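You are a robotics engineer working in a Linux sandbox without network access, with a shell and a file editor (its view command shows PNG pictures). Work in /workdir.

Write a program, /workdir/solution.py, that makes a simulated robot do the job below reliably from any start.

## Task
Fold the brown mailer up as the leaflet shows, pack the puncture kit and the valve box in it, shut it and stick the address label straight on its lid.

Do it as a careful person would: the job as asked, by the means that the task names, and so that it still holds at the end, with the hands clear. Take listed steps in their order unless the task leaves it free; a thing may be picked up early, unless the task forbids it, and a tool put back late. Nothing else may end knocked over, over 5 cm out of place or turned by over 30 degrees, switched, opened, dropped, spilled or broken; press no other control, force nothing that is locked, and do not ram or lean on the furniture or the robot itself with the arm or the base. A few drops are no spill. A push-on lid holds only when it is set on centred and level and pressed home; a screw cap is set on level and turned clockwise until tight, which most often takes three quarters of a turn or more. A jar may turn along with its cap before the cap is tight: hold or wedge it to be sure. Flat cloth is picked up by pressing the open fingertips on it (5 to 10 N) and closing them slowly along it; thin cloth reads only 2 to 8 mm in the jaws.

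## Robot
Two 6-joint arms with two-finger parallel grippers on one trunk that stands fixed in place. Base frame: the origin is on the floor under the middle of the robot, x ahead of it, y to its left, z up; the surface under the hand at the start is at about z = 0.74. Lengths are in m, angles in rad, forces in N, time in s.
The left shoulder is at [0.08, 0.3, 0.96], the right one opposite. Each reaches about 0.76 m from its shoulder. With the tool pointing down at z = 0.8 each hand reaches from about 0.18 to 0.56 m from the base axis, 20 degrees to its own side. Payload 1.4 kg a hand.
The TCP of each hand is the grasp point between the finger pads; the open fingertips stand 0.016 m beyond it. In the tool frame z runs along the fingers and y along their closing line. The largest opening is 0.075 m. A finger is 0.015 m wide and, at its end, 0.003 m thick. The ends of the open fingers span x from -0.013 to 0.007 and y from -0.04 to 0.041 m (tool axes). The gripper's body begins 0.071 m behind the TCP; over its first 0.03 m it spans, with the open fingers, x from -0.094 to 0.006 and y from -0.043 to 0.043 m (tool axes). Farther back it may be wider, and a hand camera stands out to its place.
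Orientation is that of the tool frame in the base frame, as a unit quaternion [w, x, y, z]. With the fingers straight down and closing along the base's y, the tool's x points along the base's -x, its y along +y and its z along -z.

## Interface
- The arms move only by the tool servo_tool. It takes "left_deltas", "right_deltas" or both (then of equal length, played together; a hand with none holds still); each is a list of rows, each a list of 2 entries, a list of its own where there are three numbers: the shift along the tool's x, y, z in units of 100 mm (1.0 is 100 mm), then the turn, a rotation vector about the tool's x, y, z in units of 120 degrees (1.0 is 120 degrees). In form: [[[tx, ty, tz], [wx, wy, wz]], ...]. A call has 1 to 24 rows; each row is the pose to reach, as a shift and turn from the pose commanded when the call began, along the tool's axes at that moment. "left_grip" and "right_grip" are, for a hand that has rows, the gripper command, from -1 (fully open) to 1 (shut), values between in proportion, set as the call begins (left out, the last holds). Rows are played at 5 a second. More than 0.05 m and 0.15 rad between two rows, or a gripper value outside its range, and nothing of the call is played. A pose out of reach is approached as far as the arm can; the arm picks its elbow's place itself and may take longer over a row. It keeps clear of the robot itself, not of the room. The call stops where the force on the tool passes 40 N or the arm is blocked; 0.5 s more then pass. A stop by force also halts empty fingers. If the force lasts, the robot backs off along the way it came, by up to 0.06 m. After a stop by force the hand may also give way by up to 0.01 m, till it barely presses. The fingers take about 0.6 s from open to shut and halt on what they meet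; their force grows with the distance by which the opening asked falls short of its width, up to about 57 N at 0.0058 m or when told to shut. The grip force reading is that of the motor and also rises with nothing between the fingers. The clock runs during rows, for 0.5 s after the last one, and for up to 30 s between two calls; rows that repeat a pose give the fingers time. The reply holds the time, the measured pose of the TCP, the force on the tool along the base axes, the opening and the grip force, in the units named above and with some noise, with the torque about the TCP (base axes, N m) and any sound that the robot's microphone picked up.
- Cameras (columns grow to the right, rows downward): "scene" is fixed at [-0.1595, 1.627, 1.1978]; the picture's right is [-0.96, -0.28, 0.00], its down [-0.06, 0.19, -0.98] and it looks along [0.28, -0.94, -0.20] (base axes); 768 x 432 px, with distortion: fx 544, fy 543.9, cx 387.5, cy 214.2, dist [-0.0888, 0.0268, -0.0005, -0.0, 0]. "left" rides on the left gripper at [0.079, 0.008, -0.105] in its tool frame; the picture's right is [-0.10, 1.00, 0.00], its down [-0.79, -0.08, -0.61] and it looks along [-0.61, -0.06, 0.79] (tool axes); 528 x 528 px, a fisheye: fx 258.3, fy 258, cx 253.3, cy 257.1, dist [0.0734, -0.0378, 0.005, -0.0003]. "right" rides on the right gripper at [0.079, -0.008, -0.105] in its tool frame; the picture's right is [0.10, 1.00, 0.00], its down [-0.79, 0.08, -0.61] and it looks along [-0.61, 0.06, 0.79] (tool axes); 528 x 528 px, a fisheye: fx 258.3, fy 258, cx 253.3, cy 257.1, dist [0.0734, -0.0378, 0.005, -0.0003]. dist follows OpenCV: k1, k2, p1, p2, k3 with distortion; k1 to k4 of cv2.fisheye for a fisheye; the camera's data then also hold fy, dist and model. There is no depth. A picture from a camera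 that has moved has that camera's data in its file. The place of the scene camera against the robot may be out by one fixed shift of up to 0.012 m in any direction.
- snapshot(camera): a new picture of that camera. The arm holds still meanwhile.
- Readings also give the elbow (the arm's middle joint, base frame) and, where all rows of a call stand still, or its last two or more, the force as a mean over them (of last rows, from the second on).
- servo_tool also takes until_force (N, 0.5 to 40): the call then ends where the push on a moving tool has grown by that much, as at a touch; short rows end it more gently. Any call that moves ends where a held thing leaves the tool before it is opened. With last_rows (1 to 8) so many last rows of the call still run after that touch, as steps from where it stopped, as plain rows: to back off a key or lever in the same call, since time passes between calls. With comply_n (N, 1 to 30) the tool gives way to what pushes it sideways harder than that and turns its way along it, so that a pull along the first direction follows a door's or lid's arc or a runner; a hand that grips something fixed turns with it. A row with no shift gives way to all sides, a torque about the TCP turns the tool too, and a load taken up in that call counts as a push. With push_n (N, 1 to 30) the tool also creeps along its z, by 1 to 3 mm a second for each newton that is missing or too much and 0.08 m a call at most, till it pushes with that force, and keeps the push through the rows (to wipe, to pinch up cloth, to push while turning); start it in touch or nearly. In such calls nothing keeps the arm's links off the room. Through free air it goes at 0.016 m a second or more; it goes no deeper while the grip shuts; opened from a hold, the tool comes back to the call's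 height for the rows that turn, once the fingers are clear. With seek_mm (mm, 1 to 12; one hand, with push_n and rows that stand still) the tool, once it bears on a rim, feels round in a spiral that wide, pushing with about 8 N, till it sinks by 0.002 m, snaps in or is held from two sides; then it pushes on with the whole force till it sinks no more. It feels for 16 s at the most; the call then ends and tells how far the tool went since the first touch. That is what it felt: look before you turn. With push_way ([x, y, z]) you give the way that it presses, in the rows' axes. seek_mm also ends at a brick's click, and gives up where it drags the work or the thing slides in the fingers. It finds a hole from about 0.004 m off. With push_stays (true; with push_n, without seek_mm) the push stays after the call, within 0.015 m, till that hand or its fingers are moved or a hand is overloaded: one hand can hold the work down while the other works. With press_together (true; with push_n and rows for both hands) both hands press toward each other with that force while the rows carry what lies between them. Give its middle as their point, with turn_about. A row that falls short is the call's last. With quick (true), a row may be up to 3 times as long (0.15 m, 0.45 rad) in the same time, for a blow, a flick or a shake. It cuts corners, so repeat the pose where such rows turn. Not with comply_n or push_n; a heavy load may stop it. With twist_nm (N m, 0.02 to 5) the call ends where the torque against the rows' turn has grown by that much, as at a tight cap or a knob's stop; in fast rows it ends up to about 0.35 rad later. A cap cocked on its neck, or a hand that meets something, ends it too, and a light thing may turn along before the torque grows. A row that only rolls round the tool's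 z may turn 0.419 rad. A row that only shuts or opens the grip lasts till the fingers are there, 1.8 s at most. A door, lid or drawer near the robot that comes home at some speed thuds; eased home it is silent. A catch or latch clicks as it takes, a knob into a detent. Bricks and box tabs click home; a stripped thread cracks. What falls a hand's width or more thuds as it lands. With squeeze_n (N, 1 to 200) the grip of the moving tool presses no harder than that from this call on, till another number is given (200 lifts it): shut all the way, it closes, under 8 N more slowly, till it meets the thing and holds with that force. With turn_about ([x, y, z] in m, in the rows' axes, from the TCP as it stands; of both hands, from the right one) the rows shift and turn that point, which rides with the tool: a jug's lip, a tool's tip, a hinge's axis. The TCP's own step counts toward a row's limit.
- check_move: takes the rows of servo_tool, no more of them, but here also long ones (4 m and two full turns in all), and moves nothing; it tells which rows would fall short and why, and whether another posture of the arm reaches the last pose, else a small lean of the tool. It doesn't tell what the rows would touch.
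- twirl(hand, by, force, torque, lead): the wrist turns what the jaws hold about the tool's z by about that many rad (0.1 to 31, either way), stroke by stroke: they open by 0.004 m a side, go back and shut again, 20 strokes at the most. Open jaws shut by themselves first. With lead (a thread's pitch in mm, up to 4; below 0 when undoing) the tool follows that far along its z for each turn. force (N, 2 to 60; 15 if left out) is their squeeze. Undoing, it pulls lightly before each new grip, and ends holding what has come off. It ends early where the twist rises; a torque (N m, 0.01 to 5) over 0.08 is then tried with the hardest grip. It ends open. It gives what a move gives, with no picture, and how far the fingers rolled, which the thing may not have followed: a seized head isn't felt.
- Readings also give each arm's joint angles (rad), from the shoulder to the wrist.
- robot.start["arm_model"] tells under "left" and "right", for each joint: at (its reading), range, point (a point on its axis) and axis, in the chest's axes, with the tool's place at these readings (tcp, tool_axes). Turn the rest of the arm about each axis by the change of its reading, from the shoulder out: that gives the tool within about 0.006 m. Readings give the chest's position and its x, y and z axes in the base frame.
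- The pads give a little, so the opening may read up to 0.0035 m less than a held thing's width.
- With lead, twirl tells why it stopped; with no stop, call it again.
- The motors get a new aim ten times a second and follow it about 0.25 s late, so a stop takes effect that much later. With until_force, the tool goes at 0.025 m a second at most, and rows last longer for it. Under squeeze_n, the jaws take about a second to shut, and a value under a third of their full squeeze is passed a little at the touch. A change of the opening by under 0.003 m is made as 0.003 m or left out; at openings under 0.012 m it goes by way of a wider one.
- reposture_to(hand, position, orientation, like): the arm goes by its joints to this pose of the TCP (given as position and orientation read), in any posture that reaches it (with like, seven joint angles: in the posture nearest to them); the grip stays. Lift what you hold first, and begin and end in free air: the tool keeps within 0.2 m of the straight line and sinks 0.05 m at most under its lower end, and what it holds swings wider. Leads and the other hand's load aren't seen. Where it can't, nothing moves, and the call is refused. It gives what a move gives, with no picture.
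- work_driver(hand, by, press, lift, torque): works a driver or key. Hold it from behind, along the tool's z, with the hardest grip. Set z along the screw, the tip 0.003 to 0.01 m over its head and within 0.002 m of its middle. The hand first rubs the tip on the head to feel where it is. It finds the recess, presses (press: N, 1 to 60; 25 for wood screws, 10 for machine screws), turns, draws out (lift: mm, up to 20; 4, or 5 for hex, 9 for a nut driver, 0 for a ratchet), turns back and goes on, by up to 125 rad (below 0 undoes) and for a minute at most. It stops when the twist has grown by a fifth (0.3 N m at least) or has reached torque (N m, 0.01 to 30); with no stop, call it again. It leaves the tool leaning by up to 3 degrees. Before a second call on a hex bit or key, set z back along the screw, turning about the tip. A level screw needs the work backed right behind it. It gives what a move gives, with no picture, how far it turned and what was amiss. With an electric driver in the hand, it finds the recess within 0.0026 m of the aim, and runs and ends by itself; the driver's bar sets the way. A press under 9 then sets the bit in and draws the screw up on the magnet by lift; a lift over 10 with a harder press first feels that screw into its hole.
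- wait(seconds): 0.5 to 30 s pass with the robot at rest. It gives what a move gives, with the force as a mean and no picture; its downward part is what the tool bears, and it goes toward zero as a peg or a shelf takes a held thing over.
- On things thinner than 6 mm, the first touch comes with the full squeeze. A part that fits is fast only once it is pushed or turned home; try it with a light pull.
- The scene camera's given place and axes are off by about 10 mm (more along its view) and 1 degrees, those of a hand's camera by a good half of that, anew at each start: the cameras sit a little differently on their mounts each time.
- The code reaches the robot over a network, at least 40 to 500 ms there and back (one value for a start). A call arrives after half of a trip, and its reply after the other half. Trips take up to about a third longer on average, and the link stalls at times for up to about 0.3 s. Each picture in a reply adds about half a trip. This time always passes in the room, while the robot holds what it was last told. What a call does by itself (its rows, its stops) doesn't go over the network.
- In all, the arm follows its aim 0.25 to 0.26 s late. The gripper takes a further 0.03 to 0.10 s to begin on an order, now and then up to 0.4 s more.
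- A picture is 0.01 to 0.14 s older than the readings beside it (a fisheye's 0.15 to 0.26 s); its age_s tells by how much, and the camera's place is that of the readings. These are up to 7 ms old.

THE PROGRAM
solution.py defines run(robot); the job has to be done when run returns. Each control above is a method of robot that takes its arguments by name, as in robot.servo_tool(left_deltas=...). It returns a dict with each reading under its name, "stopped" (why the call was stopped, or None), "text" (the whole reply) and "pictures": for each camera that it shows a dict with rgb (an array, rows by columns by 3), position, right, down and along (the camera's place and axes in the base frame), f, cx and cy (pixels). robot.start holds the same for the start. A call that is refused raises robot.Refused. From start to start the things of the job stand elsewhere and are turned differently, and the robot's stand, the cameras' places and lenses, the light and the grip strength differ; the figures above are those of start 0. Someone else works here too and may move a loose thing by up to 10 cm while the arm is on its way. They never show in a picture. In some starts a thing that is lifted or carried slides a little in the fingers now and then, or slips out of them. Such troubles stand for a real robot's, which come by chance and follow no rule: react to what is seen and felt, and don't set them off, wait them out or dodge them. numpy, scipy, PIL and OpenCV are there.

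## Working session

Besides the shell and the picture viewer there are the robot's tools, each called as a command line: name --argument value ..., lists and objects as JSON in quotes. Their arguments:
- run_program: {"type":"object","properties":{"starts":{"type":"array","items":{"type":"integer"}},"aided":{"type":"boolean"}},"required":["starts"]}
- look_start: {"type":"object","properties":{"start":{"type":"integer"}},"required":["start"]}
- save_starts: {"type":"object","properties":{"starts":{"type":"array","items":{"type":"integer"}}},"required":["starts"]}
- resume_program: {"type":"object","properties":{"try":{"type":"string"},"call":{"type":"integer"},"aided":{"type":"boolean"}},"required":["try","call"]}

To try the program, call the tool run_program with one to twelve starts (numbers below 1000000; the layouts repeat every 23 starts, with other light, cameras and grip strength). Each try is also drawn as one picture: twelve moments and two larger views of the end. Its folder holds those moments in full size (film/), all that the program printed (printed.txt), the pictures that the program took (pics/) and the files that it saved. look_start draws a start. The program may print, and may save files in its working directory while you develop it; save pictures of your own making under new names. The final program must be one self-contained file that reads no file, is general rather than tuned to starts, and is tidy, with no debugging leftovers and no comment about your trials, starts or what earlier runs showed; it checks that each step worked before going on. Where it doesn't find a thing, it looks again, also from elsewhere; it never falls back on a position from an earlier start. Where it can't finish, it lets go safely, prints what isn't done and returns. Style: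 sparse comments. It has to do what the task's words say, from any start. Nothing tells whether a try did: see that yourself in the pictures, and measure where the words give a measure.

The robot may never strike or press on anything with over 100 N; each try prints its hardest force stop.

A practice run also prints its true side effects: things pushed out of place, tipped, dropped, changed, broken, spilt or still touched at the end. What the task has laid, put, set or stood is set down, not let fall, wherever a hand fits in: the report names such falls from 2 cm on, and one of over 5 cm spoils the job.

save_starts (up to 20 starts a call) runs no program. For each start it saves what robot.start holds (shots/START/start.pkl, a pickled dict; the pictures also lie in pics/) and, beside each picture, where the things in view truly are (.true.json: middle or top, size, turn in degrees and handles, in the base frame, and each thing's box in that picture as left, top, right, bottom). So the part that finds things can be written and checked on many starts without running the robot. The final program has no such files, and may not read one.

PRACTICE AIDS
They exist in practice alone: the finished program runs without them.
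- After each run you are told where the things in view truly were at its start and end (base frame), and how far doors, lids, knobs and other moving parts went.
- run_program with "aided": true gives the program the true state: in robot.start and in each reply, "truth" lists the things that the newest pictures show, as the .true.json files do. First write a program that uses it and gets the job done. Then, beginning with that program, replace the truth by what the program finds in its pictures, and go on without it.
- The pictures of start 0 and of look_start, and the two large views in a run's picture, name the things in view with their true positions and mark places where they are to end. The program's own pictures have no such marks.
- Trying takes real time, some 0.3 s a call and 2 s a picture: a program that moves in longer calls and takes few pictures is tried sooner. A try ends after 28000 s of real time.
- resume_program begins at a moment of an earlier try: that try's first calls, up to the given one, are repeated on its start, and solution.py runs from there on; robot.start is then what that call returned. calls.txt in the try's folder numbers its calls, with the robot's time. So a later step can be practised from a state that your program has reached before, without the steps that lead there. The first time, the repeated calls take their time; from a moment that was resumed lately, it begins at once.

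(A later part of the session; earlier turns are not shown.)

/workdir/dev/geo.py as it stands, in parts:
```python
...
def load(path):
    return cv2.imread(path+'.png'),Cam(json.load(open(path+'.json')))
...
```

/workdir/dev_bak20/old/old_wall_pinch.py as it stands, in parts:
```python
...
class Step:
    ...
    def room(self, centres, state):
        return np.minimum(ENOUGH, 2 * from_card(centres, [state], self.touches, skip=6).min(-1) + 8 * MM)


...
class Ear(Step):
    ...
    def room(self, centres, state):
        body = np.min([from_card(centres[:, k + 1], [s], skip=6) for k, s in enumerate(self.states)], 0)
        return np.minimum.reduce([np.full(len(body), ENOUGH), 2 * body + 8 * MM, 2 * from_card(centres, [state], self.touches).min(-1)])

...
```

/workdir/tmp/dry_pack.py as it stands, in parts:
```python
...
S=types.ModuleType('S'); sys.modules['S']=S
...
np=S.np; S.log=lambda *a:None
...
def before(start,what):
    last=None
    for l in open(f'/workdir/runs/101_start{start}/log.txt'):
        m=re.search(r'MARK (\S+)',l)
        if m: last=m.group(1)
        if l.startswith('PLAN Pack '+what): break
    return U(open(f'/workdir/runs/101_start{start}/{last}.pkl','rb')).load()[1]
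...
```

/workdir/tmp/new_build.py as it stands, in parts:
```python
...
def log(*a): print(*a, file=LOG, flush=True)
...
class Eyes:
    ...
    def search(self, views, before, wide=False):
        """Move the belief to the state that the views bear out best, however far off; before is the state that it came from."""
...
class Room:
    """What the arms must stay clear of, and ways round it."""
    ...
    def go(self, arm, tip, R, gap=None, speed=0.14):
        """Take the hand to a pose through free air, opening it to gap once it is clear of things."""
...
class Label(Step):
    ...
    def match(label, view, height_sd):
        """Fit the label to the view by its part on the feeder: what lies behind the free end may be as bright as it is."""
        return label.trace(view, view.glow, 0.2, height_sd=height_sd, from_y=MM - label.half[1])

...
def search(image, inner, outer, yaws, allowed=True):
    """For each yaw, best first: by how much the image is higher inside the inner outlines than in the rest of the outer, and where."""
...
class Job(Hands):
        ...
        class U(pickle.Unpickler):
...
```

```bash
cd /workdir; stat -c '%y %z %n' runs/102_* | awk '{print $2,$5,$7}' | cut -c1-80; stat -c '%z %n' runs/101_*/film.png | sort | tail -1; stat -c '%y %n' runs/101_start118/solution.py
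cd tmp; cat > dry_reg.py <<'PY'
from dry_pack import *
for st in [118,119,120,121,122,123,124,127,128,130,131,139]:
    last=None
    for l in open(f'/workdir/runs/101_start{st}/log.txt'):
        m=re.search(r'MARK (\S+)',l)
        if m: last=m.group(1)
        if last and re.match('PLAN (Pack|Repack)',l):
            J=U(open(f'/workdir/runs/101_start{st}/{last}.pkl','rb')).load()[1]
            S.Room.chance=np.random.default_rng(0); J.room.whim=0
            print(st,last,re.sub(r' +\d+s','',go(J)),flush=True); last=None
PY
(timeout 60 python3 dry_reg.py old_build.py > o.txt 2>&1 &) ; timeout 60 python3 dry_reg.py new_build.py > n.txt 2>&1; sleep 2; wc -l o.txt n.txt; diff o.txt n.txt
```

```text
14:02:14.113095490 14:02:14.113095490 runs/102_start125
13:52:58.657072062 13:52:58.657072062 runs/102_start126
13:53:17.697072865 13:53:17.697072865 runs/102_start129
14:01:45.453094281 14:01:45.453094281 runs/102_start132
14:03:44.857099318 14:03:44.857099318 runs/102_start133
14:00:49.549091923 14:00:49.549091923 runs/102_start134
13:41:20.525042616 13:41:20.525042616 runs/102_start135
13:53:32.825073503 13:53:32.825073503 runs/102_start136
13:53:22.865073083 13:53:22.865073083 runs/102_start137
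14:16:57.593132754 14:16:57.593132754 runs/102_start138
14:04:20.925100839 14:04:20.925100839 runs/102_start140
13:56:28.773080924 13:56:28.773080924 runs/102_start151
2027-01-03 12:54:27.904923984 +0000 runs/101_start130/film.png
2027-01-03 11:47:42.318259737 +0000 runs/101_start118/solution.py
 25 o.txt
 25 n.txt
 50 total
```

```bash
cd /workdir/dev && ./final.sh && cp ../solution.py ../tmp/final_103.py && cp -r /workdir/dev /workdir/dev_bak21 && diff ../tmp/final_102.py ../solution.py; grep -c "DEV\|pickle\|truth" ../solution.py; cd /workdir && python3 -c "import solution; print(solution.run)"; rm -rf __pycache__
```

```text
unused []
undefined []
2927 lines, longest 159
1973c1973
<         self.name, self.block, self.height = name, block, height
---
>         self.name, self.block, self.height, self.states = name, block, height, [state] * 4
1977,1979c1977
<         room = 6 * MM + 2 * from_card(hand_balls(*keys[:3]), [state], skip=3).min(1)
<         costs = [way.spot[2] + 1e-4 * abs(way.along) + 4e-4 * abs(way.skew) for way in ways]
<         self.offer(ways, keys, [state] * 4, np.minimum(room, 0.03) - costs, len(ways))
---
>         self.choice = ways, keys
2000a1999,2003
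>         ways, keys = self.choice
>         centres = (hand_balls(*placed(keys, self.frames(pose)), keys.gap) - vec(*pose[:2], TABLE)) @ rz(pose[2])
>         space = 6 * MM + 2 * from_card(centres, self.states[:1], skip=3).min(1)
>         costs = [way.spot[2] + 1e-4 * abs(way.along) + 4e-4 * abs(way.skew) for way in ways]
>         self.offer(ways, keys, self.states, np.minimum(space, 0.03) - costs, len(ways))
2699a2703,2710
>     def draw_off(self, steps, box):
>         """Take the mailer away from a box that can't be taken up so near it, unless the step can be done as things lie."""
>         floor = Floor(self.room, self.state)
>         gaps = floor.distance(floor.poses, box.centre[None])
>         goal = np.argmin(0.3 * floor.cost + travel(floor.poses, Step.spots[0] * vec(1, 1, rad(1))) + 5 * np.maximum(0.2 - gaps, 0))
>         stuck = steps[0].best(self.room, self.state).score < 2 * MM
>         return stuck and gaps[goal] > gaps[-1] + 0.02 and self.shift(floor.way_to(floor.poses[goal]))
> 
2718c2729
<             return any(self.put_aside(name, floor, way) for name in in_the_way)
---
>             return any(self.put_aside(name, floor, way) for name in in_the_way) or self.draw_off(steps, self.room.blocks[in_the_way[0]])
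0
<function run at 0x7f9af4d6f740>
```

run_program --starts '[135,141,142,143,144,145,146,147,150,153,154,158]' --aided false

```text
start 135: the program ran to its end; ended at 2232 s after 905 calls; force stops 0; side effects: none; picture: runs/103_start135/film.png
truly, at the start (base frame, m): brown mailer middle [0.548, 0.118, 0.741], turned 150.0 degrees; puncture kit middle [0.422, 0.439, 0.748], turned -80.0 degrees; brown mailer inside top [0.546, 0.115, 0.743], turned 150.0 degrees; valve box middle [0.656, 0.286, 0.748], turned 169.0 degrees; address label middle [0.414, -0.233, 0.815], turned -104.0 degrees; brown mailer right inner wall middle [0.399, 0.204, 0.741], turned to 0.0 degrees (shut 90.0, open 0.0); brown mailer right wall top middle [0.425, 0.189, 0.741], turned to 0.0 degrees (shut 90.0, open 0.0); brown mailer right lid wing middle [0.379, 0.01, 0.741], turned to 0.0 degrees (shut 90.0, open 0.0); brown mailer right outer wall middle [0.452, 0.174, 0.741], turned to 0.0 degrees (shut 90.0, open 0.0); brown mailer right back ear middle [0.411, 0.096, 0.741], turned to 0.0 degrees (shut 90.0, open 0.0); brown mailer tuck flap middle [0.418, -0.107, 0.741], turned to -0.0 degrees (shut 90.0, open 0.0); brown mailer right front ear middle [0.499, 0.248, 0.741], turned to -0.0 degrees (shut 90.0, open 0.0); brown mailer lid middle [0.46, -0.035, 0.741], turned to -0.0 degrees (shut 90.0, open 0.0); label feeder middle [0.439, -0.24, 0.777], turned -104.0 degrees; brown mailer back wall middle [0.503, 0.041, 0.741], turned to -0.0 degrees (shut 90.0, open 0.0); brown mailer front wall middle [0.592, 0.195, 0.741], turned to 0.0 degrees (shut 90.0, open 0.0)
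truly, at the end (base frame, m): brown mailer middle [0.429, 0.042, 0.741], turned -120.0 degrees; brown mailer inside top [0.432, 0.04, 0.743], turned -120.0 degrees; address label middle [0.418, 0.029, 0.796], turned -120.0 degrees; label feeder middle [0.439, -0.24, 0.777], turned -104.0 degrees; brown mailer left front ear middle [0.438, 0.129, 0.768], turned to 89.5 degrees (shut 90.0, open 0.0); brown mailer left wall top middle [0.468, 0.112, 0.797], turned to 86.5 degrees (shut 90.0, open 0.0); brown mailer front wall middle [0.375, 0.073, 0.769], turned to 89.4 degrees (shut 90.0, open 0.0); brown mailer tuck flap middle [0.378, 0.071, 0.768], turned to 88.0 degrees (shut 90.0, open 0.0); brown mailer left outer wall middle [0.47, 0.115, 0.769], turned to 89.5 degrees (shut 90.0, open 0.0); brown mailer left lid wing middle [0.463, 0.102, 0.774], turned to 97.1 degrees (shut 90.0, open 0.0); brown mailer left inner wall middle [0.467, 0.108, 0.77], turned to 92.7 degrees (shut 90.0, open 0.0); brown mailer right wall top middle [0.389, -0.027, 0.796], turned to 92.5 degrees (shut 90.0, open 0.0); brown mailer lid middle [0.429, 0.042, 0.794], turned to 91.5 degrees (shut 90.0, open 0.0); brown mailer right outer wall middle [0.387, -0.03, 0.769], turned to 89.5 degrees (shut 90.0, open 0.0); brown mailer right inner wall middle [0.391, -0.024, 0.769], turned to 86.7 degrees (shut 90.0, open 0.0); brown mailer right lid wing middle [0.393, -0.019, 0.774], turned to 93.5 degrees (shut 90.0, open 0.0)
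truly, parts that move: brown mailer right inner wall turns from 90 (shut) to 0 (open) degrees: 0 at the start, 0 to 109.9 on the way, 86.7 at the end; brown mailer right wall top turns from 90 (shut) to 0 (open) degrees: 0 at the start, 0 to 97.3 on the way, 92.5 at the end; brown mailer right lid wing turns from 90 (shut) to 0 (open) degrees: 0 at the start, 0 to 157.2 on the way, 93.5 at the end; brown mailer right outer wall turns from 90 (shut) to 0 (open) degrees: 0 at the start, 0 to 90.5 on the way, 89.5 at the end; brown mailer right back ear turns from 90 (shut) to 0 (open) degrees: 0 at the start, -38.2 to 151.1 on the way, 89.5 at the end; brown mailer tuck flap turns from 90 (shut) to 0 (open) degrees: -0 at the start, -7.6 to 132.1 on the way, 88 at the end; brown mailer right front ear turns from 90 (shut) to 0 (open) degrees: -0 at the start, -8.6 to 152.1 on the way, 89.5 at the end; brown mailer lid turns from 90 (shut) to 0 (open) degrees: -0 at the start, -3.6 to 91.5 on the way, 91.5 at the end
trying again: missing valve box

start 141: the program ran to its end; ended at 2527 s after 960 calls; force stops 0; side effects: none; picture: runs/103_start141/film.png
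truly, at the start (base frame, m): brown mailer middle [0.555, -0.011, 0.741], turned 70.0 degrees; puncture kit middle [0.244, 0.245, 0.748], turned 178.0 degrees; brown mailer inside top [0.551, -0.01, 0.743], turned 70.0 degrees; valve box middle [0.474, 0.223, 0.748], turned -49.0 degrees; address label middle [0.249, -0.425, 0.815], turned -81.0 degrees; brown mailer tuck flap middle [0.311, 0.078, 0.741], turned to -0.0 degrees (shut 90.0, open 0.0); brown mailer right lid wing middle [0.42, 0.137, 0.741], turned to 0.0 degrees (shut 90.0, open 0.0); brown mailer left lid wing middle [0.356, -0.036, 0.741], turned to 0.0 degrees (shut 90.0, open 0.0); brown mailer lid middle [0.389, 0.05, 0.741], turned to -0.0 degrees (shut 90.0, open 0.0); brown mailer left back ear middle [0.436, -0.081, 0.741], turned to 0.0 degrees (shut 90.0, open 0.0); brown mailer right back ear middle [0.51, 0.12, 0.741], turned to 0.0 degrees (shut 90.0, open 0.0); brown mailer back wall middle [0.471, 0.02, 0.741], turned to -0.0 degrees (shut 90.0, open 0.0); brown mailer left inner wall middle [0.496, -0.173, 0.741], turned to 0.0 degrees (shut 90.0, open 0.0); brown mailer left wall top middle [0.506, -0.144, 0.741], turned to 0.0 degrees (shut 90.0, open 0.0); brown mailer left outer wall middle [0.517, -0.115, 0.741], turned to 0.0 degrees (shut 90.0, open 0.0); brown mailer right outer wall middle [0.593, 0.093, 0.741], turned to 0.0 degrees (shut 90.0, open 0.0)
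truly, at the end (base frame, m): brown mailer middle [0.387, -0.055, 0.741], turned -81.0 degrees; brown mailer inside top [0.391, -0.055, 0.743], turned -81.0 degrees; address label middle [0.389, -0.073, 0.796], turned -82.0 degrees; label feeder middle [0.274, -0.422, 0.777], turned -81.0 degrees; brown mailer right wall top middle [0.399, -0.134, 0.797], turned to 82.8 degrees (shut 90.0, open 0.0); brown mailer right front ear middle [0.365, -0.14, 0.768], turned to 89.5 degrees (shut 90.0, open 0.0); brown mailer right outer wall middle [0.4, -0.138, 0.769], turned to 89.5 degrees (shut 90.0, open 0.0); brown mailer right inner wall middle [0.399, -0.131, 0.77], turned to 96.4 degrees (shut 90.0, open 0.0); brown mailer right lid wing middle [0.397, -0.125, 0.774], turned to 92.9 degrees (shut 90.0, open 0.0); brown mailer front wall middle [0.326, -0.065, 0.769], turned to 89.4 degrees (shut 90.0, open 0.0); brown mailer tuck flap middle [0.329, -0.064, 0.768], turned to 88.3 degrees (shut 90.0, open 0.0); brown mailer lid middle [0.387, -0.055, 0.794], turned to 91.2 degrees (shut 90.0, open 0.0); brown mailer left wall top middle [0.374, 0.024, 0.797], turned to 87.8 degrees (shut 90.0, open 0.0); brown mailer left outer wall middle [0.374, 0.027, 0.769], turned to 89.5 degrees (shut 90.0, open 0.0); brown mailer left front ear middle [0.34, 0.019, 0.768], turned to 89.5 degrees (shut 90.0, open 0.0); brown mailer left inner wall middle [0.375, 0.02, 0.77], turned to 91.5 degrees (shut 90.0, open 0.0)
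truly, parts that move: brown mailer tuck flap turns from 90 (shut) to 0 (open) degrees: -0 at the start, -4.6 to 131.3 on the way, 88.3 at the end; brown mailer right lid wing turns from 90 (shut) to 0 (open) degrees: 0 at the start, 0 to 156.3 on the way, 92.9 at the end; brown mailer left lid wing turns from 90 (shut) to 0 (open) degrees: 0 at the start, -1.4 to 159.4 on the way, 94.4 at the end; brown mailer lid turns from 90 (shut) to 0 (open) degrees: -0 at the start, -4.5 to 91.5 on the way, 91.2 at the end; brown mailer left back ear turns from 90 (shut) to 0 (open) degrees: 0 at the start, -27.8 to 148.4 on the way, 89.5 at the end; brown mailer right back ear turns from 90 (shut) to 0 (open) degrees: 0 at the start, -27.8 to 152 on the way, 89.5 at the end; brown mailer back wall turns from 90 (shut) to 0 (open) degrees: -0 at the start, -0 to 148 on the way, 91 at the end; brown mailer left inner wall turns from 90 (shut) to 0 (open) degrees: 0 at the start, 0 to 106.9 on the way, 91.5 at the end

start 142: the program ran to its end; ended at 2051 s after 816 calls; force stops 0; side effects: none; picture: runs/103_start142/film.png
truly, at the start (base frame, m): brown mailer middle [0.343, 0.023, 0.741], turned -61.0 degrees; puncture kit middle [0.25, 0.323, 0.748], turned 49.0 degrees; brown mailer inside top [0.347, 0.025, 0.743], turned -61.0 degrees; valve box middle [0.397, 0.272, 0.748], turned -140.0 degrees; address label middle [0.462, -0.26, 0.815], turned -76.0 degrees; brown mailer front wall middle [0.266, -0.019, 0.741], turned to 0.0 degrees (shut 90.0, open 0.0); brown mailer right front ear middle [0.318, -0.113, 0.741], turned to -0.0 degrees (shut 90.0, open 0.0); brown mailer left inner wall middle [0.26, 0.174, 0.741], turned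 to 0.0 degrees (shut 90.0, open 0.0); brown mailer left wall top middle [0.275, 0.148, 0.741], turned to 0.0 degrees (shut 90.0, open 0.0); brown mailer left back ear middle [0.368, 0.16, 0.741], turned to 0.0 degrees (shut 90.0, open 0.0); brown mailer right outer wall middle [0.397, -0.074, 0.741], turned to 0.0 degrees (shut 90.0, open 0.0); brown mailer left outer wall middle [0.289, 0.121, 0.741], turned to 0.0 degrees (shut 90.0, open 0.0); brown mailer left front ear middle [0.215, 0.075, 0.741], turned to -0.0 degrees (shut 90.0, open 0.0); brown mailer right wall top middle [0.412, -0.101, 0.741], turned to 0.0 degrees (shut 90.0, open 0.0); brown mailer left lid wing middle [0.454, 0.19, 0.741], turned to 0.0 degrees (shut 90.0, open 0.0); brown mailer right inner wall middle [0.426, -0.127, 0.741], turned to 0.0 degrees (shut 90.0, open 0.0)
truly, at the end (base frame, m): brown mailer inside top [0.379, 0.048, 0.743], turned -96.0 degrees; address label middle [0.375, 0.03, 0.796], turned -96.0 degrees; label feeder middle [0.487, -0.254, 0.777], turned -76.0 degrees; brown mailer left wall top middle [0.383, 0.128, 0.797], turned to 83.6 degrees (shut 90.0, open 0.0); brown mailer left front ear middle [0.349, 0.131, 0.768], turned to 89.5 degrees (shut 90.0, open 0.0); brown mailer left outer wall middle [0.383, 0.131, 0.769], turned to 89.5 degrees (shut 90.0, open 0.0); brown mailer left inner wall middle [0.383, 0.124, 0.77], turned to 95.6 degrees (shut 90.0, open 0.0); brown mailer left lid wing middle [0.382, 0.118, 0.774], turned to 94.1 degrees (shut 90.0, open 0.0); brown mailer right wall top middle [0.366, -0.032, 0.796], turned to 92.5 degrees (shut 90.0, open 0.0); brown mailer front wall middle [0.313, 0.055, 0.769], turned to 89.4 degrees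 (shut 90.0, open 0.0); brown mailer tuck flap middle [0.316, 0.054, 0.768], turned to 88.4 degrees (shut 90.0, open 0.0); brown mailer lid middle [0.375, 0.048, 0.794], turned to 91.2 degrees (shut 90.0, open 0.0); brown mailer right outer wall middle [0.366, -0.035, 0.769], turned to 89.5 degrees (shut 90.0, open 0.0); brown mailer right inner wall middle [0.367, -0.028, 0.769], turned to 86.8 degrees (shut 90.0, open 0.0); brown mailer right lid wing middle [0.367, -0.022, 0.774], turned to 92.9 degrees (shut 90.0, open 0.0); brown mailer back wall middle [0.435, 0.042, 0.769], turned to 91.0 degrees (shut 90.0, open 0.0)
truly, parts that move: brown mailer front wall turns from 90 (shut) to 0 (open) degrees: 0 at the start, 0 to 137.2 on the way, 89.4 at the end; brown mailer right front ear turns from 90 (shut) to 0 (open) degrees: -0 at the start, -5.4 to 153.7 on the way, 89.5 at the end; brown mailer left inner wall turns from 90 (shut) to 0 (open) degrees: 0 at the start, 0 to 106.6 on the way, 95.6 at the end; brown mailer left wall top turns from 90 (shut) to 0 (open) degrees: 0 at the start, 0 to 98.6 on the way, 83.6 at the end; brown mailer left back ear turns from 90 (shut) to 0 (open) degrees: 0 at the start, -24.8 to 145.7 on the way, 89.5 at the end; brown mailer right outer wall turns from 90 (shut) to 0 (open) degrees: 0 at the start, 0 to 90.5 on the way, 89.5 at the end; brown mailer left outer wall turns from 90 (shut) to 0 (open) degrees: 0 at the start, 0 to 90.5 on the way, 89.5 at the end; brown mailer left front ear turns from 90 (shut) to 0 (open) degrees: -0 at the start, -5.4 to 147.5 on the way, 89.5 at the end

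start 143: the program ran to its end; ended at 2445 s after 894 calls; force stops 0; side effects: none; picture: runs/103_start143/film.png
truly, at the start (base frame, m): brown mailer middle [0.301, 0.09, 0.741], turned -167.0 degrees; puncture kit middle [0.268, 0.28, 0.748], turned 99.0 degrees; brown mailer inside top [0.302, 0.086, 0.743], turned -167.0 degrees; valve box middle [0.468, 0.365, 0.748], turned 43.0 degrees; address label middle [0.409, -0.286, 0.815], turned -63.0 degrees; brown mailer right back ear middle [0.217, -0.019, 0.741], turned to 0.0 degrees (shut 90.0, open 0.0); brown mailer back wall middle [0.321, 0.004, 0.741], turned to -0.0 degrees (shut 90.0, open 0.0); brown mailer right lid wing middle [0.252, -0.104, 0.741], turned to 0.0 degrees (shut 90.0, open 0.0); brown mailer lid middle [0.341, -0.081, 0.741], turned to -0.0 degrees (shut 90.0, open 0.0); brown mailer right outer wall middle [0.193, 0.065, 0.741], turned to 0.0 degrees (shut 90.0, open 0.0); brown mailer right wall top middle [0.163, 0.058, 0.741], turned to -0.0 degrees (shut 90.0, open 0.0); brown mailer left front ear middle [0.385, 0.2, 0.741], turned to -0.0 degrees (shut 90.0, open 0.0); brown mailer front wall middle [0.281, 0.177, 0.741], turned to 0.0 degrees (shut 90.0, open 0.0); brown mailer right inner wall middle [0.133, 0.051, 0.741], turned to -0.0 degrees (shut 90.0, open 0.0); brown mailer left back ear middle [0.425, 0.029, 0.741], turned to 0.0 degrees (shut 90.0, open 0.0); brown mailer left lid wing middle [0.431, -0.062, 0.741], turned to 0.0 degrees (shut 90.0, open 0.0)
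truly, at the end (base frame, m): brown mailer middle [0.375, 0.04, 0.741], turned -76.0 degrees; address label middle [0.38, 0.016, 0.796], turned -76.0 degrees; label feeder middle [0.432, -0.274, 0.777], turned -63.0 degrees; brown mailer left wall top middle [0.356, 0.118, 0.797], turned to 88.1 degrees (shut 90.0, open 0.0); brown mailer left outer wall middle [0.355, 0.121, 0.769], turned to 89.5 degrees (shut 90.0, open 0.0); brown mailer left inner wall middle [0.356, 0.114, 0.77], turned to 91.1 degrees (shut 90.0, open 0.0); brown mailer left lid wing middle [0.358, 0.107, 0.774], turned to 96.8 degrees (shut 90.0, open 0.0); brown mailer lid middle [0.375, 0.04, 0.794], turned to 91.1 degrees (shut 90.0, open 0.0); brown mailer right wall top middle [0.394, -0.038, 0.796], turned to 92.6 degrees (shut 90.0, open 0.0); brown mailer front wall middle [0.315, 0.025, 0.769], turned to 89.4 degrees (shut 90.0, open 0.0); brown mailer back wall middle [0.434, 0.055, 0.769], turned to 91.1 degrees (shut 90.0, open 0.0); brown mailer right outer wall middle [0.395, -0.041, 0.769], turned to 89.5 degrees (shut 90.0, open 0.0); brown mailer right inner wall middle [0.393, -0.034, 0.769], turned to 86.7 degrees (shut 90.0, open 0.0); brown mailer right lid wing middle [0.391, -0.028, 0.774], turned to 96.4 degrees (shut 90.0, open 0.0); mailer leaflet middle [0.671, -0.291, 0.873], turned -88.0 degrees
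truly, parts that move: brown mailer right back ear turns from 90 (shut) to 0 (open) degrees: 0 at the start, -61.6 to 154.9 on the way, 89.5 at the end; brown mailer back wall turns from 90 (shut) to 0 (open) degrees: -0 at the start, -0 to 157 on the way, 91.1 at the end; brown mailer right lid wing turns from 90 (shut) to 0 (open) degrees: 0 at the start, -0.4 to 161.5 on the way, 96.4 at the end; brown mailer lid turns from 90 (shut) to 0 (open) degrees: -0 at the start, -2.3 to 91.5 on the way, 91.1 at the end; brown mailer right outer wall turns from 90 (shut) to 0 (open) degrees: 0 at the start, 0 to 90.5 on the way, 89.5 at the end; brown mailer right wall top turns from 90 (shut) to 0 (open) degrees: -0 at the start, -0.5 to 98.5 on the way, 92.6 at the end; brown mailer left front ear turns from 90 (shut) to 0 (open) degrees: -0 at the start, -7.1 to 156.5 on the way, 89.5 at the end; brown mailer front wall turns from 90 (shut) to 0 (open) degrees: 0 at the start, 0 to 138 on the way, 89.4 at the end

start 144: the program ran to its end; ended at 2290 s after 876 calls; force stops 0; side effects: none; picture: runs/103_start144/film.png
truly, at the start (base frame, m): brown mailer middle [0.34, 0.121, 0.741], turned -109.0 degrees; puncture kit middle [0.359, 0.399, 0.748], turned -168.0 degrees; brown mailer inside top [0.344, 0.12, 0.743], turned -109.0 degrees; valve box middle [0.493, 0.376, 0.748], turned 126.0 degrees; address label middle [0.512, -0.208, 0.815], turned -69.0 degrees; brown mailer right wall top middle [0.294, -0.013, 0.741], turned to 0.0 degrees (shut 90.0, open 0.0); brown mailer right inner wall middle [0.285, -0.042, 0.741], turned to 0.0 degrees (shut 90.0, open 0.0); brown mailer right outer wall middle [0.304, 0.016, 0.741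], turned to 0.0 degrees (shut 90.0, open 0.0); brown mailer right front ear middle [0.223, 0.048, 0.741], turned to -0.0 degrees (shut 90.0, open 0.0); brown mailer left inner wall middle [0.396, 0.284, 0.741], turned to 0.0 degrees (shut 90.0, open 0.0); brown mailer left front ear middle [0.292, 0.251, 0.741], turned to -0.0 degrees (shut 90.0, open 0.0); brown mailer left wall top middle [0.386, 0.255, 0.741], turned to 0.0 degrees (shut 90.0, open 0.0); brown mailer left outer wall middle [0.376, 0.226, 0.741], turned to 0.0 degrees (shut 90.0, open 0.0); brown mailer right back ear middle [0.389, -0.009, 0.741], turned to 0.0 degrees (shut 90.0, open 0.0); brown mailer front wall middle [0.256, 0.15, 0.741], turned to 0.0 degrees (shut 90.0, open 0.0); brown mailer left back ear middle [0.458, 0.194, 0.741], turned to 0.0 degrees (shut 90.0, open 0.0)
truly, at the end (base frame, m): brown mailer inside top [0.374, 0.012, 0.743], turned -100.0 degrees; address label middle [0.368, -0.002, 0.796], turned -100.0 degrees; brown mailer left wall top middle [0.384, 0.092, 0.797], turned to 88.8 degrees (shut 90.0, open 0.0); brown mailer left front ear middle [0.35, 0.097, 0.768], turned to 89.5 degrees (shut 90.0, open 0.0); brown mailer left outer wall middle [0.385, 0.095, 0.769], turned to 89.5 degrees (shut 90.0, open 0.0); brown mailer left inner wall middle [0.383, 0.088, 0.77], turned to 90.4 degrees (shut 90.0, open 0.0); brown mailer left lid wing middle [0.382, 0.082, 0.774], turned to 95.3 degrees (shut 90.0, open 0.0); brown mailer right wall top middle [0.356, -0.066, 0.796], turned to 92.6 degrees (shut 90.0, open 0.0); brown mailer right outer wall middle [0.356, -0.07, 0.769], turned to 89.5 degrees (shut 90.0, open 0.0); brown mailer right front ear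 middle [0.322, -0.06, 0.768], turned to 89.5 degrees (shut 90.0, open 0.0); brown mailer right inner wall middle [0.357, -0.063, 0.769], turned to 86.7 degrees (shut 90.0, open 0.0); brown mailer right lid wing middle [0.358, -0.057, 0.774], turned to 94.3 degrees (shut 90.0, open 0.0); brown mailer front wall middle [0.309, 0.023, 0.769], turned to 89.4 degrees (shut 90.0, open 0.0); brown mailer tuck flap middle [0.312, 0.023, 0.768], turned to 88.3 degrees (shut 90.0, open 0.0); brown mailer lid middle [0.371, 0.012, 0.794], turned to 91.2 degrees (shut 90.0, open 0.0); label feeder middle [0.536, -0.198, 0.777], turned -69.0 degrees
truly, parts that move: brown mailer right wall top turns from 90 (shut) to 0 (open) degrees: 0 at the start, -1 to 98.1 on the way, 92.6 at the end; brown mailer right inner wall turns from 90 (shut) to 0 (open) degrees: 0 at the start, -0.8 to 112.2 on the way, 86.7 at the end; brown mailer right outer wall turns from 90 (shut) to 0 (open) degrees: 0 at the start, 0 to 90.5 on the way, 89.5 at the end; brown mailer right front ear turns from 90 (shut) to 0 (open) degrees: -0 at the start, -3.2 to 157.6 on the way, 89.5 at the end; brown mailer left inner wall turns from 90 (shut) to 0 (open) degrees: 0 at the start, 0 to 108.2 on the way, 90.4 at the end; brown mailer left front ear turns from 90 (shut) to 0 (open) degrees: -0 at the start, -3.2 to 157.2 on the way, 89.5 at the end; brown mailer left wall top turns from 90 (shut) to 0 (open) degrees: 0 at the start, 0 to 99.2 on the way, 88.8 at the end; brown mailer left outer wall turns from 90 (shut) to 0 (open) degrees: 0 at the start, 0 to 90.5 on the way, 89.5 at the end
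trying again: moved valve box

start 145: the program ran to its end; ended at 2617 s after 1040 calls; force stops 0; side effects: none; picture: runs/103_start145/film.png
truly, at the start (base frame, m): brown mailer middle [0.558, 0.012, 0.741], turned 84.0 degrees; puncture kit middle [0.36, 0.245, 0.748], turned 126.0 degrees; brown mailer inside top [0.554, 0.013, 0.743], turned 84.0 degrees; valve box middle [0.373, 0.358, 0.748], turned 16.0 degrees; address label middle [0.298, -0.217, 0.815], turned -65.0 degrees; label feeder middle [0.321, -0.206, 0.777], turned -65.0 degrees; brown mailer left lid wing middle [0.372, -0.062, 0.741], turned to 0.0 degrees (shut 90.0, open 0.0); brown mailer tuck flap middle [0.3, 0.038, 0.741], turned to -0.0 degrees (shut 90.0, open 0.0); brown mailer right lid wing middle [0.39, 0.121, 0.741], turned to 0.0 degrees (shut 90.0, open 0.0); brown mailer lid middle [0.383, 0.029, 0.741], turned to -0.0 degrees (shut 90.0, open 0.0); brown mailer left back ear middle [0.461, -0.086, 0.741], turned to 0.0 degrees (shut 90.0, open 0.0); brown mailer right back ear middle [0.482, 0.127, 0.741], turned to 0.0 degrees (shut 90.0, open 0.0); brown mailer back wall middle [0.47, 0.021, 0.741], turned to -0.0 degrees (shut 90.0, open 0.0); brown mailer left outer wall middle [0.548, -0.098, 0.741], turned to 0.0 degrees (shut 90.0, open 0.0); brown mailer left wall top middle [0.545, -0.129, 0.741], turned to 0.0 degrees (shut 90.0, open 0.0); brown mailer left inner wall middle [0.542, -0.159, 0.741], turned to 0.0 degrees (shut 90.0, open 0.0)
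truly, at the end (base frame, m): brown mailer inside top [0.387, 0.022, 0.743], turned -76.0 degrees; address label middle [0.384, 0.004, 0.796], turned -76.0 degrees; label feeder middle [0.321, -0.206, 0.777], turned -65.0 degrees; brown mailer left wall top middle [0.363, 0.099, 0.797], turned to 86.9 degrees (shut 90.0, open 0.0); brown mailer left outer wall middle [0.362, 0.102, 0.769], turned to 89.5 degrees (shut 90.0, open 0.0); brown mailer left inner wall middle [0.364, 0.095, 0.77], turned to 92.4 degrees (shut 90.0, open 0.0); brown mailer left lid wing middle [0.366, 0.088, 0.774], turned to 96.9 degrees (shut 90.0, open 0.0); brown mailer right wall top middle [0.403, -0.057, 0.796], turned to 92.5 degrees (shut 90.0, open 0.0); brown mailer right outer wall middle [0.403, -0.06, 0.769], turned to 89.5 degrees (shut 90.0, open 0.0); brown mailer lid middle [0.384, 0.021, 0.794], turned to 91.2 degrees (shut 90.0, open 0.0); brown mailer right inner wall middle [0.402, -0.053, 0.769], turned to 86.7 degrees (shut 90.0, open 0.0); brown mailer right lid wing middle [0.4, -0.048, 0.774], turned to 92.7 degrees (shut 90.0, open 0.0); brown mailer front wall middle [0.323, 0.006, 0.769], turned to 89.4 degrees (shut 90.0, open 0.0); brown mailer back wall middle [0.442, 0.036, 0.769], turned to 91.0 degrees (shut 90.0, open 0.0)
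truly, parts that move: brown mailer left lid wing turns from 90 (shut) to 0 (open) degrees: 0 at the start, -3.9 to 163.5 on the way, 96.9 at the end; brown mailer tuck flap turns from 90 (shut) to 0 (open) degrees: -0 at the start, -4.1 to 130.8 on the way, 88.3 at the end; brown mailer right lid wing turns from 90 (shut) to 0 (open) degrees: 0 at the start, 0 to 155.8 on the way, 92.7 at the end; brown mailer lid turns from 90 (shut) to 0 (open) degrees: -0 at the start, -4.9 to 91.5 on the way, 91.2 at the end; brown mailer left back ear turns from 90 (shut) to 0 (open) degrees: 0 at the start, -73.2 to 153.1 on the way, 89.5 at the end; brown mailer right back ear turns from 90 (shut) to 0 (open) degrees: 0 at the start, -73.2 to 155.2 on the way, 89.5 at the end; brown mailer back wall turns from 90 (shut) to 0 (open) degrees: -0 at the start, -0 to 160.6 on the way, 91 at the end; brown mailer left outer wall turns from 90 (shut) to 0 (open) degrees: 0 at the start, -3.8 to 90.5 on the way, 89.5 at the end

start 146: the program ran to its end; ended at 2199 s after 858 calls; force stops 0; side effects: none; picture: runs/103_start146/film.png
truly, at the start (base frame, m): brown mailer middle [0.364, 0.071, 0.741], turned -108.0 degrees; puncture kit middle [0.308, 0.434, 0.748], turned -42.0 degrees; brown mailer inside top [0.368, 0.07, 0.743], turned -108.0 degrees; valve box middle [0.32, 0.325, 0.748], turned -172.0 degrees; address label middle [0.325, -0.232, 0.815], turned -127.0 degrees; brown mailer right front ear middle [0.247, -0.003, 0.741], turned to -0.0 degrees (shut 90.0, open 0.0); brown mailer right wall top middle [0.32, -0.064, 0.741], turned to 0.0 degrees (shut 90.0, open 0.0); brown mailer right outer wall middle [0.329, -0.034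, 0.741], turned to 0.0 degrees (shut 90.0, open 0.0); brown mailer right inner wall middle [0.311, -0.092, 0.741], turned to 0.0 degrees (shut 90.0, open 0.0); brown mailer left inner wall middle [0.417, 0.235, 0.741], turned to 0.0 degrees (shut 90.0, open 0.0); brown mailer left front ear middle [0.313, 0.2, 0.741], turned to -0.0 degrees (shut 90.0, open 0.0); brown mailer left wall top middle [0.408, 0.206, 0.741], turned to 0.0 degrees (shut 90.0, open 0.0); brown mailer front wall middle [0.279, 0.099, 0.741], turned to 0.0 degrees (shut 90.0, open 0.0); brown mailer right back ear middle [0.414, -0.058, 0.741], turned to 0.0 degrees (shut 90.0, open 0.0); brown mailer left outer wall middle [0.398, 0.177, 0.741], turned to 0.0 degrees (shut 90.0, open 0.0); label feeder middle [0.345, -0.248, 0.777], turned -127.0 degrees
truly, at the end (base frame, m): brown mailer middle [0.366, 0.019, 0.741], turned -98.0 degrees; brown mailer inside top [0.37, 0.018, 0.743], turned -98.0 degrees; address label middle [0.365, 0.002, 0.796], turned -97.0 degrees; label feeder middle [0.345, -0.248, 0.777], turned -127.0 degrees; brown mailer left wall top middle [0.377, 0.098, 0.797], turned to 89.8 degrees (shut 90.0, open 0.0); brown mailer left front ear middle [0.342, 0.103, 0.768], turned to 89.5 degrees (shut 90.0, open 0.0); brown mailer left outer wall middle [0.377, 0.101, 0.769], turned to 89.5 degrees (shut 90.0, open 0.0); brown mailer left inner wall middle [0.376, 0.094, 0.77], turned to 89.5 degrees (shut 90.0, open 0.0); brown mailer left lid wing middle [0.375, 0.087, 0.774], turned to 98.9 degrees (shut 90.0, open 0.0); brown mailer right wall top middle [0.355, -0.061, 0.796], turned to 92.6 degrees (shut 90.0, open 0.0); brown mailer right outer wall middle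 [0.354, -0.064, 0.769], turned to 89.5 degrees (shut 90.0, open 0.0); brown mailer right inner wall middle [0.355, -0.057, 0.769], turned to 86.7 degrees (shut 90.0, open 0.0); brown mailer right lid wing middle [0.356, -0.051, 0.774], turned to 93.5 degrees (shut 90.0, open 0.0); brown mailer front wall middle [0.305, 0.027, 0.769], turned to 89.5 degrees (shut 90.0, open 0.0); brown mailer tuck flap middle [0.308, 0.027, 0.768], turned to 88.2 degrees (shut 90.0, open 0.0); brown mailer lid middle [0.366, 0.019, 0.794], turned to 91.3 degrees (shut 90.0, open 0.0)
truly, parts that move: brown mailer right front ear turns from 90 (shut) to 0 (open) degrees: -0 at the start, -8.7 to 154.7 on the way, 89.5 at the end; brown mailer right wall top turns from 90 (shut) to 0 (open) degrees: 0 at the start, -0.6 to 98.1 on the way, 92.6 at the end; brown mailer right outer wall turns from 90 (shut) to 0 (open) degrees: 0 at the start, 0 to 90.5 on the way, 89.5 at the end; brown mailer right inner wall turns from 90 (shut) to 0 (open) degrees: 0 at the start, -0.4 to 110.2 on the way, 86.7 at the end; brown mailer left inner wall turns from 90 (shut) to 0 (open) degrees: 0 at the start, 0 to 107.5 on the way, 89.5 at the end; brown mailer left front ear turns from 90 (shut) to 0 (open) degrees: -0 at the start, -8.7 to 157.5 on the way, 89.5 at the end; brown mailer left wall top turns from 90 (shut) to 0 (open) degrees: 0 at the start, 0 to 99.4 on the way, 89.8 at the end; brown mailer front wall turns from 90 (shut) to 0 (open) degrees: 0 at the start, 0 to 138.8 on the way, 89.5 at the end

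start 147: the program ran to its end; ended at 2438 s after 883 calls; force stops 0; side effects: none; picture: runs/103_start147/film.png
truly, at the start (base frame, m): brown mailer middle [0.564, 0.148, 0.741], turned 114.0 degrees; puncture kit middle [0.398, 0.388, 0.748], turned -67.0 degrees; brown mailer inside top [0.56, 0.147, 0.743], turned 114.0 degrees; valve box middle [0.608, 0.394, 0.748], turned 19.0 degrees; address label middle [0.525, -0.194, 0.815], turned -80.0 degrees; brown mailer tuck flap middle [0.327, 0.041, 0.741], turned to -0.0 degrees (shut 90.0, open 0.0); brown mailer right lid wing middle [0.363, 0.159, 0.741], turned to 0.0 degrees (shut 90.0, open 0.0); brown mailer right back ear middle [0.44, 0.21, 0.741], turned to 0.0 degrees (shut 90.0, open 0.0); brown mailer lid middle [0.403, 0.076, 0.741], turned to 0.0 degrees (shut 90.0, open 0.0); brown mailer left lid wing middle [0.439, -0.009, 0.741], turned to 0.0 degrees (shut 90.0, open 0.0); brown mailer right inner wall middle [0.493, 0.305, 0.741], turned to 0.0 degrees (shut 90.0, open 0.0); brown mailer right wall top middle [0.505, 0.278, 0.741], turned to 0.0 degrees (shut 90.0, open 0.0); brown mailer right outer wall middle [0.518, 0.25, 0.741], turned to 0.0 degrees (shut 90.0, open 0.0); brown mailer back wall middle [0.482, 0.112, 0.741], turned to 0.0 degrees (shut 90.0, open 0.0); brown mailer left back ear middle [0.528, 0.015, 0.741], turned to 0.0 degrees (shut 90.0, open 0.0); brown mailer right front ear middle [0.6, 0.282, 0.741], turned to -0.0 degrees (shut 90.0, open 0.0)
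truly, at the end (base frame, m): brown mailer inside top [0.441, 0.036, 0.743], turned -118.0 degrees; address label middle [0.428, 0.021, 0.796], turned -118.0 degrees; brown mailer left wall top middle [0.475, 0.109, 0.797], turned to 90.3 degrees (shut 90.0, open 0.0); brown mailer front wall middle [0.383, 0.067, 0.769], turned to 89.6 degrees (shut 90.0, open 0.0); brown mailer tuck flap middle [0.386, 0.066, 0.768], turned to 88.0 degrees (shut 90.0, open 0.0); brown mailer left outer wall middle [0.477, 0.112, 0.769], turned to 89.5 degrees (shut 90.0, open 0.0); brown mailer left lid wing middle [0.47, 0.099, 0.774], turned to 98.9 degrees (shut 90.0, open 0.0); brown mailer left inner wall middle [0.474, 0.106, 0.769], turned to 89.0 degrees (shut 90.0, open 0.0); brown mailer right wall top middle [0.4, -0.032, 0.796], turned to 92.5 degrees (shut 90.0, open 0.0); label feeder middle [0.551, -0.189, 0.777], turned -80.0 degrees; brown mailer lid middle [0.438, 0.038, 0.794], turned to 91.5 degrees (shut 90.0, open 0.0); brown mailer right outer wall middle [0.399, -0.035, 0.769], turned to 89.5 degrees (shut 90.0, open 0.0); brown mailer right inner wall middle [0.402, -0.029, 0.769], turned to 86.7 degrees (shut 90.0, open 0.0); brown mailer right front ear middle [0.37, -0.016, 0.768], turned to 89.5 degrees (shut 90.0, open 0.0); brown mailer right lid wing middle [0.404, -0.025, 0.774], turned to 91.7 degrees (shut 90.0, open 0.0); brown mailer back wall middle [0.492, 0.01, 0.769], turned to 90.7 degrees (shut 90.0, open 0.0)
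truly, parts that move: brown mailer tuck flap turns from 90 (shut) to 0 (open) degrees: -0 at the start, -4.4 to 117.1 on the way, 88 at the end; brown mailer right lid wing turns from 90 (shut) to 0 (open) degrees: 0 at the start, 0 to 154 on the way, 91.7 at the end; brown mailer right back ear turns from 90 (shut) to 0 (open) degrees: 0 at the start, -35.6 to 147.6 on the way, 89.5 at the end; brown mailer lid turns from 90 (shut) to 0 (open) degrees: 0 at the start, -2.5 to 91.5 on the way, 91.5 at the end; brown mailer left lid wing turns from 90 (shut) to 0 (open) degrees: 0 at the start, 0 to 165.9 on the way, 98.9 at the end; brown mailer right inner wall turns from 90 (shut) to 0 (open) degrees: 0 at the start, -0.6 to 110.3 on the way, 86.7 at the end; brown mailer right wall top turns from 90 (shut) to 0 (open) degrees: 0 at the start, -0.9 to 98 on the way, 92.5 at the end; brown mailer right outer wall turns from 90 (shut) to 0 (open) degrees: 0 at the start, 0 to 90.6 on the way, 89.5 at the end

start 150: the program ran to its end; ended at 2195 s after 900 calls; force stops 0; side effects: none; picture: runs/103_start150/film.png
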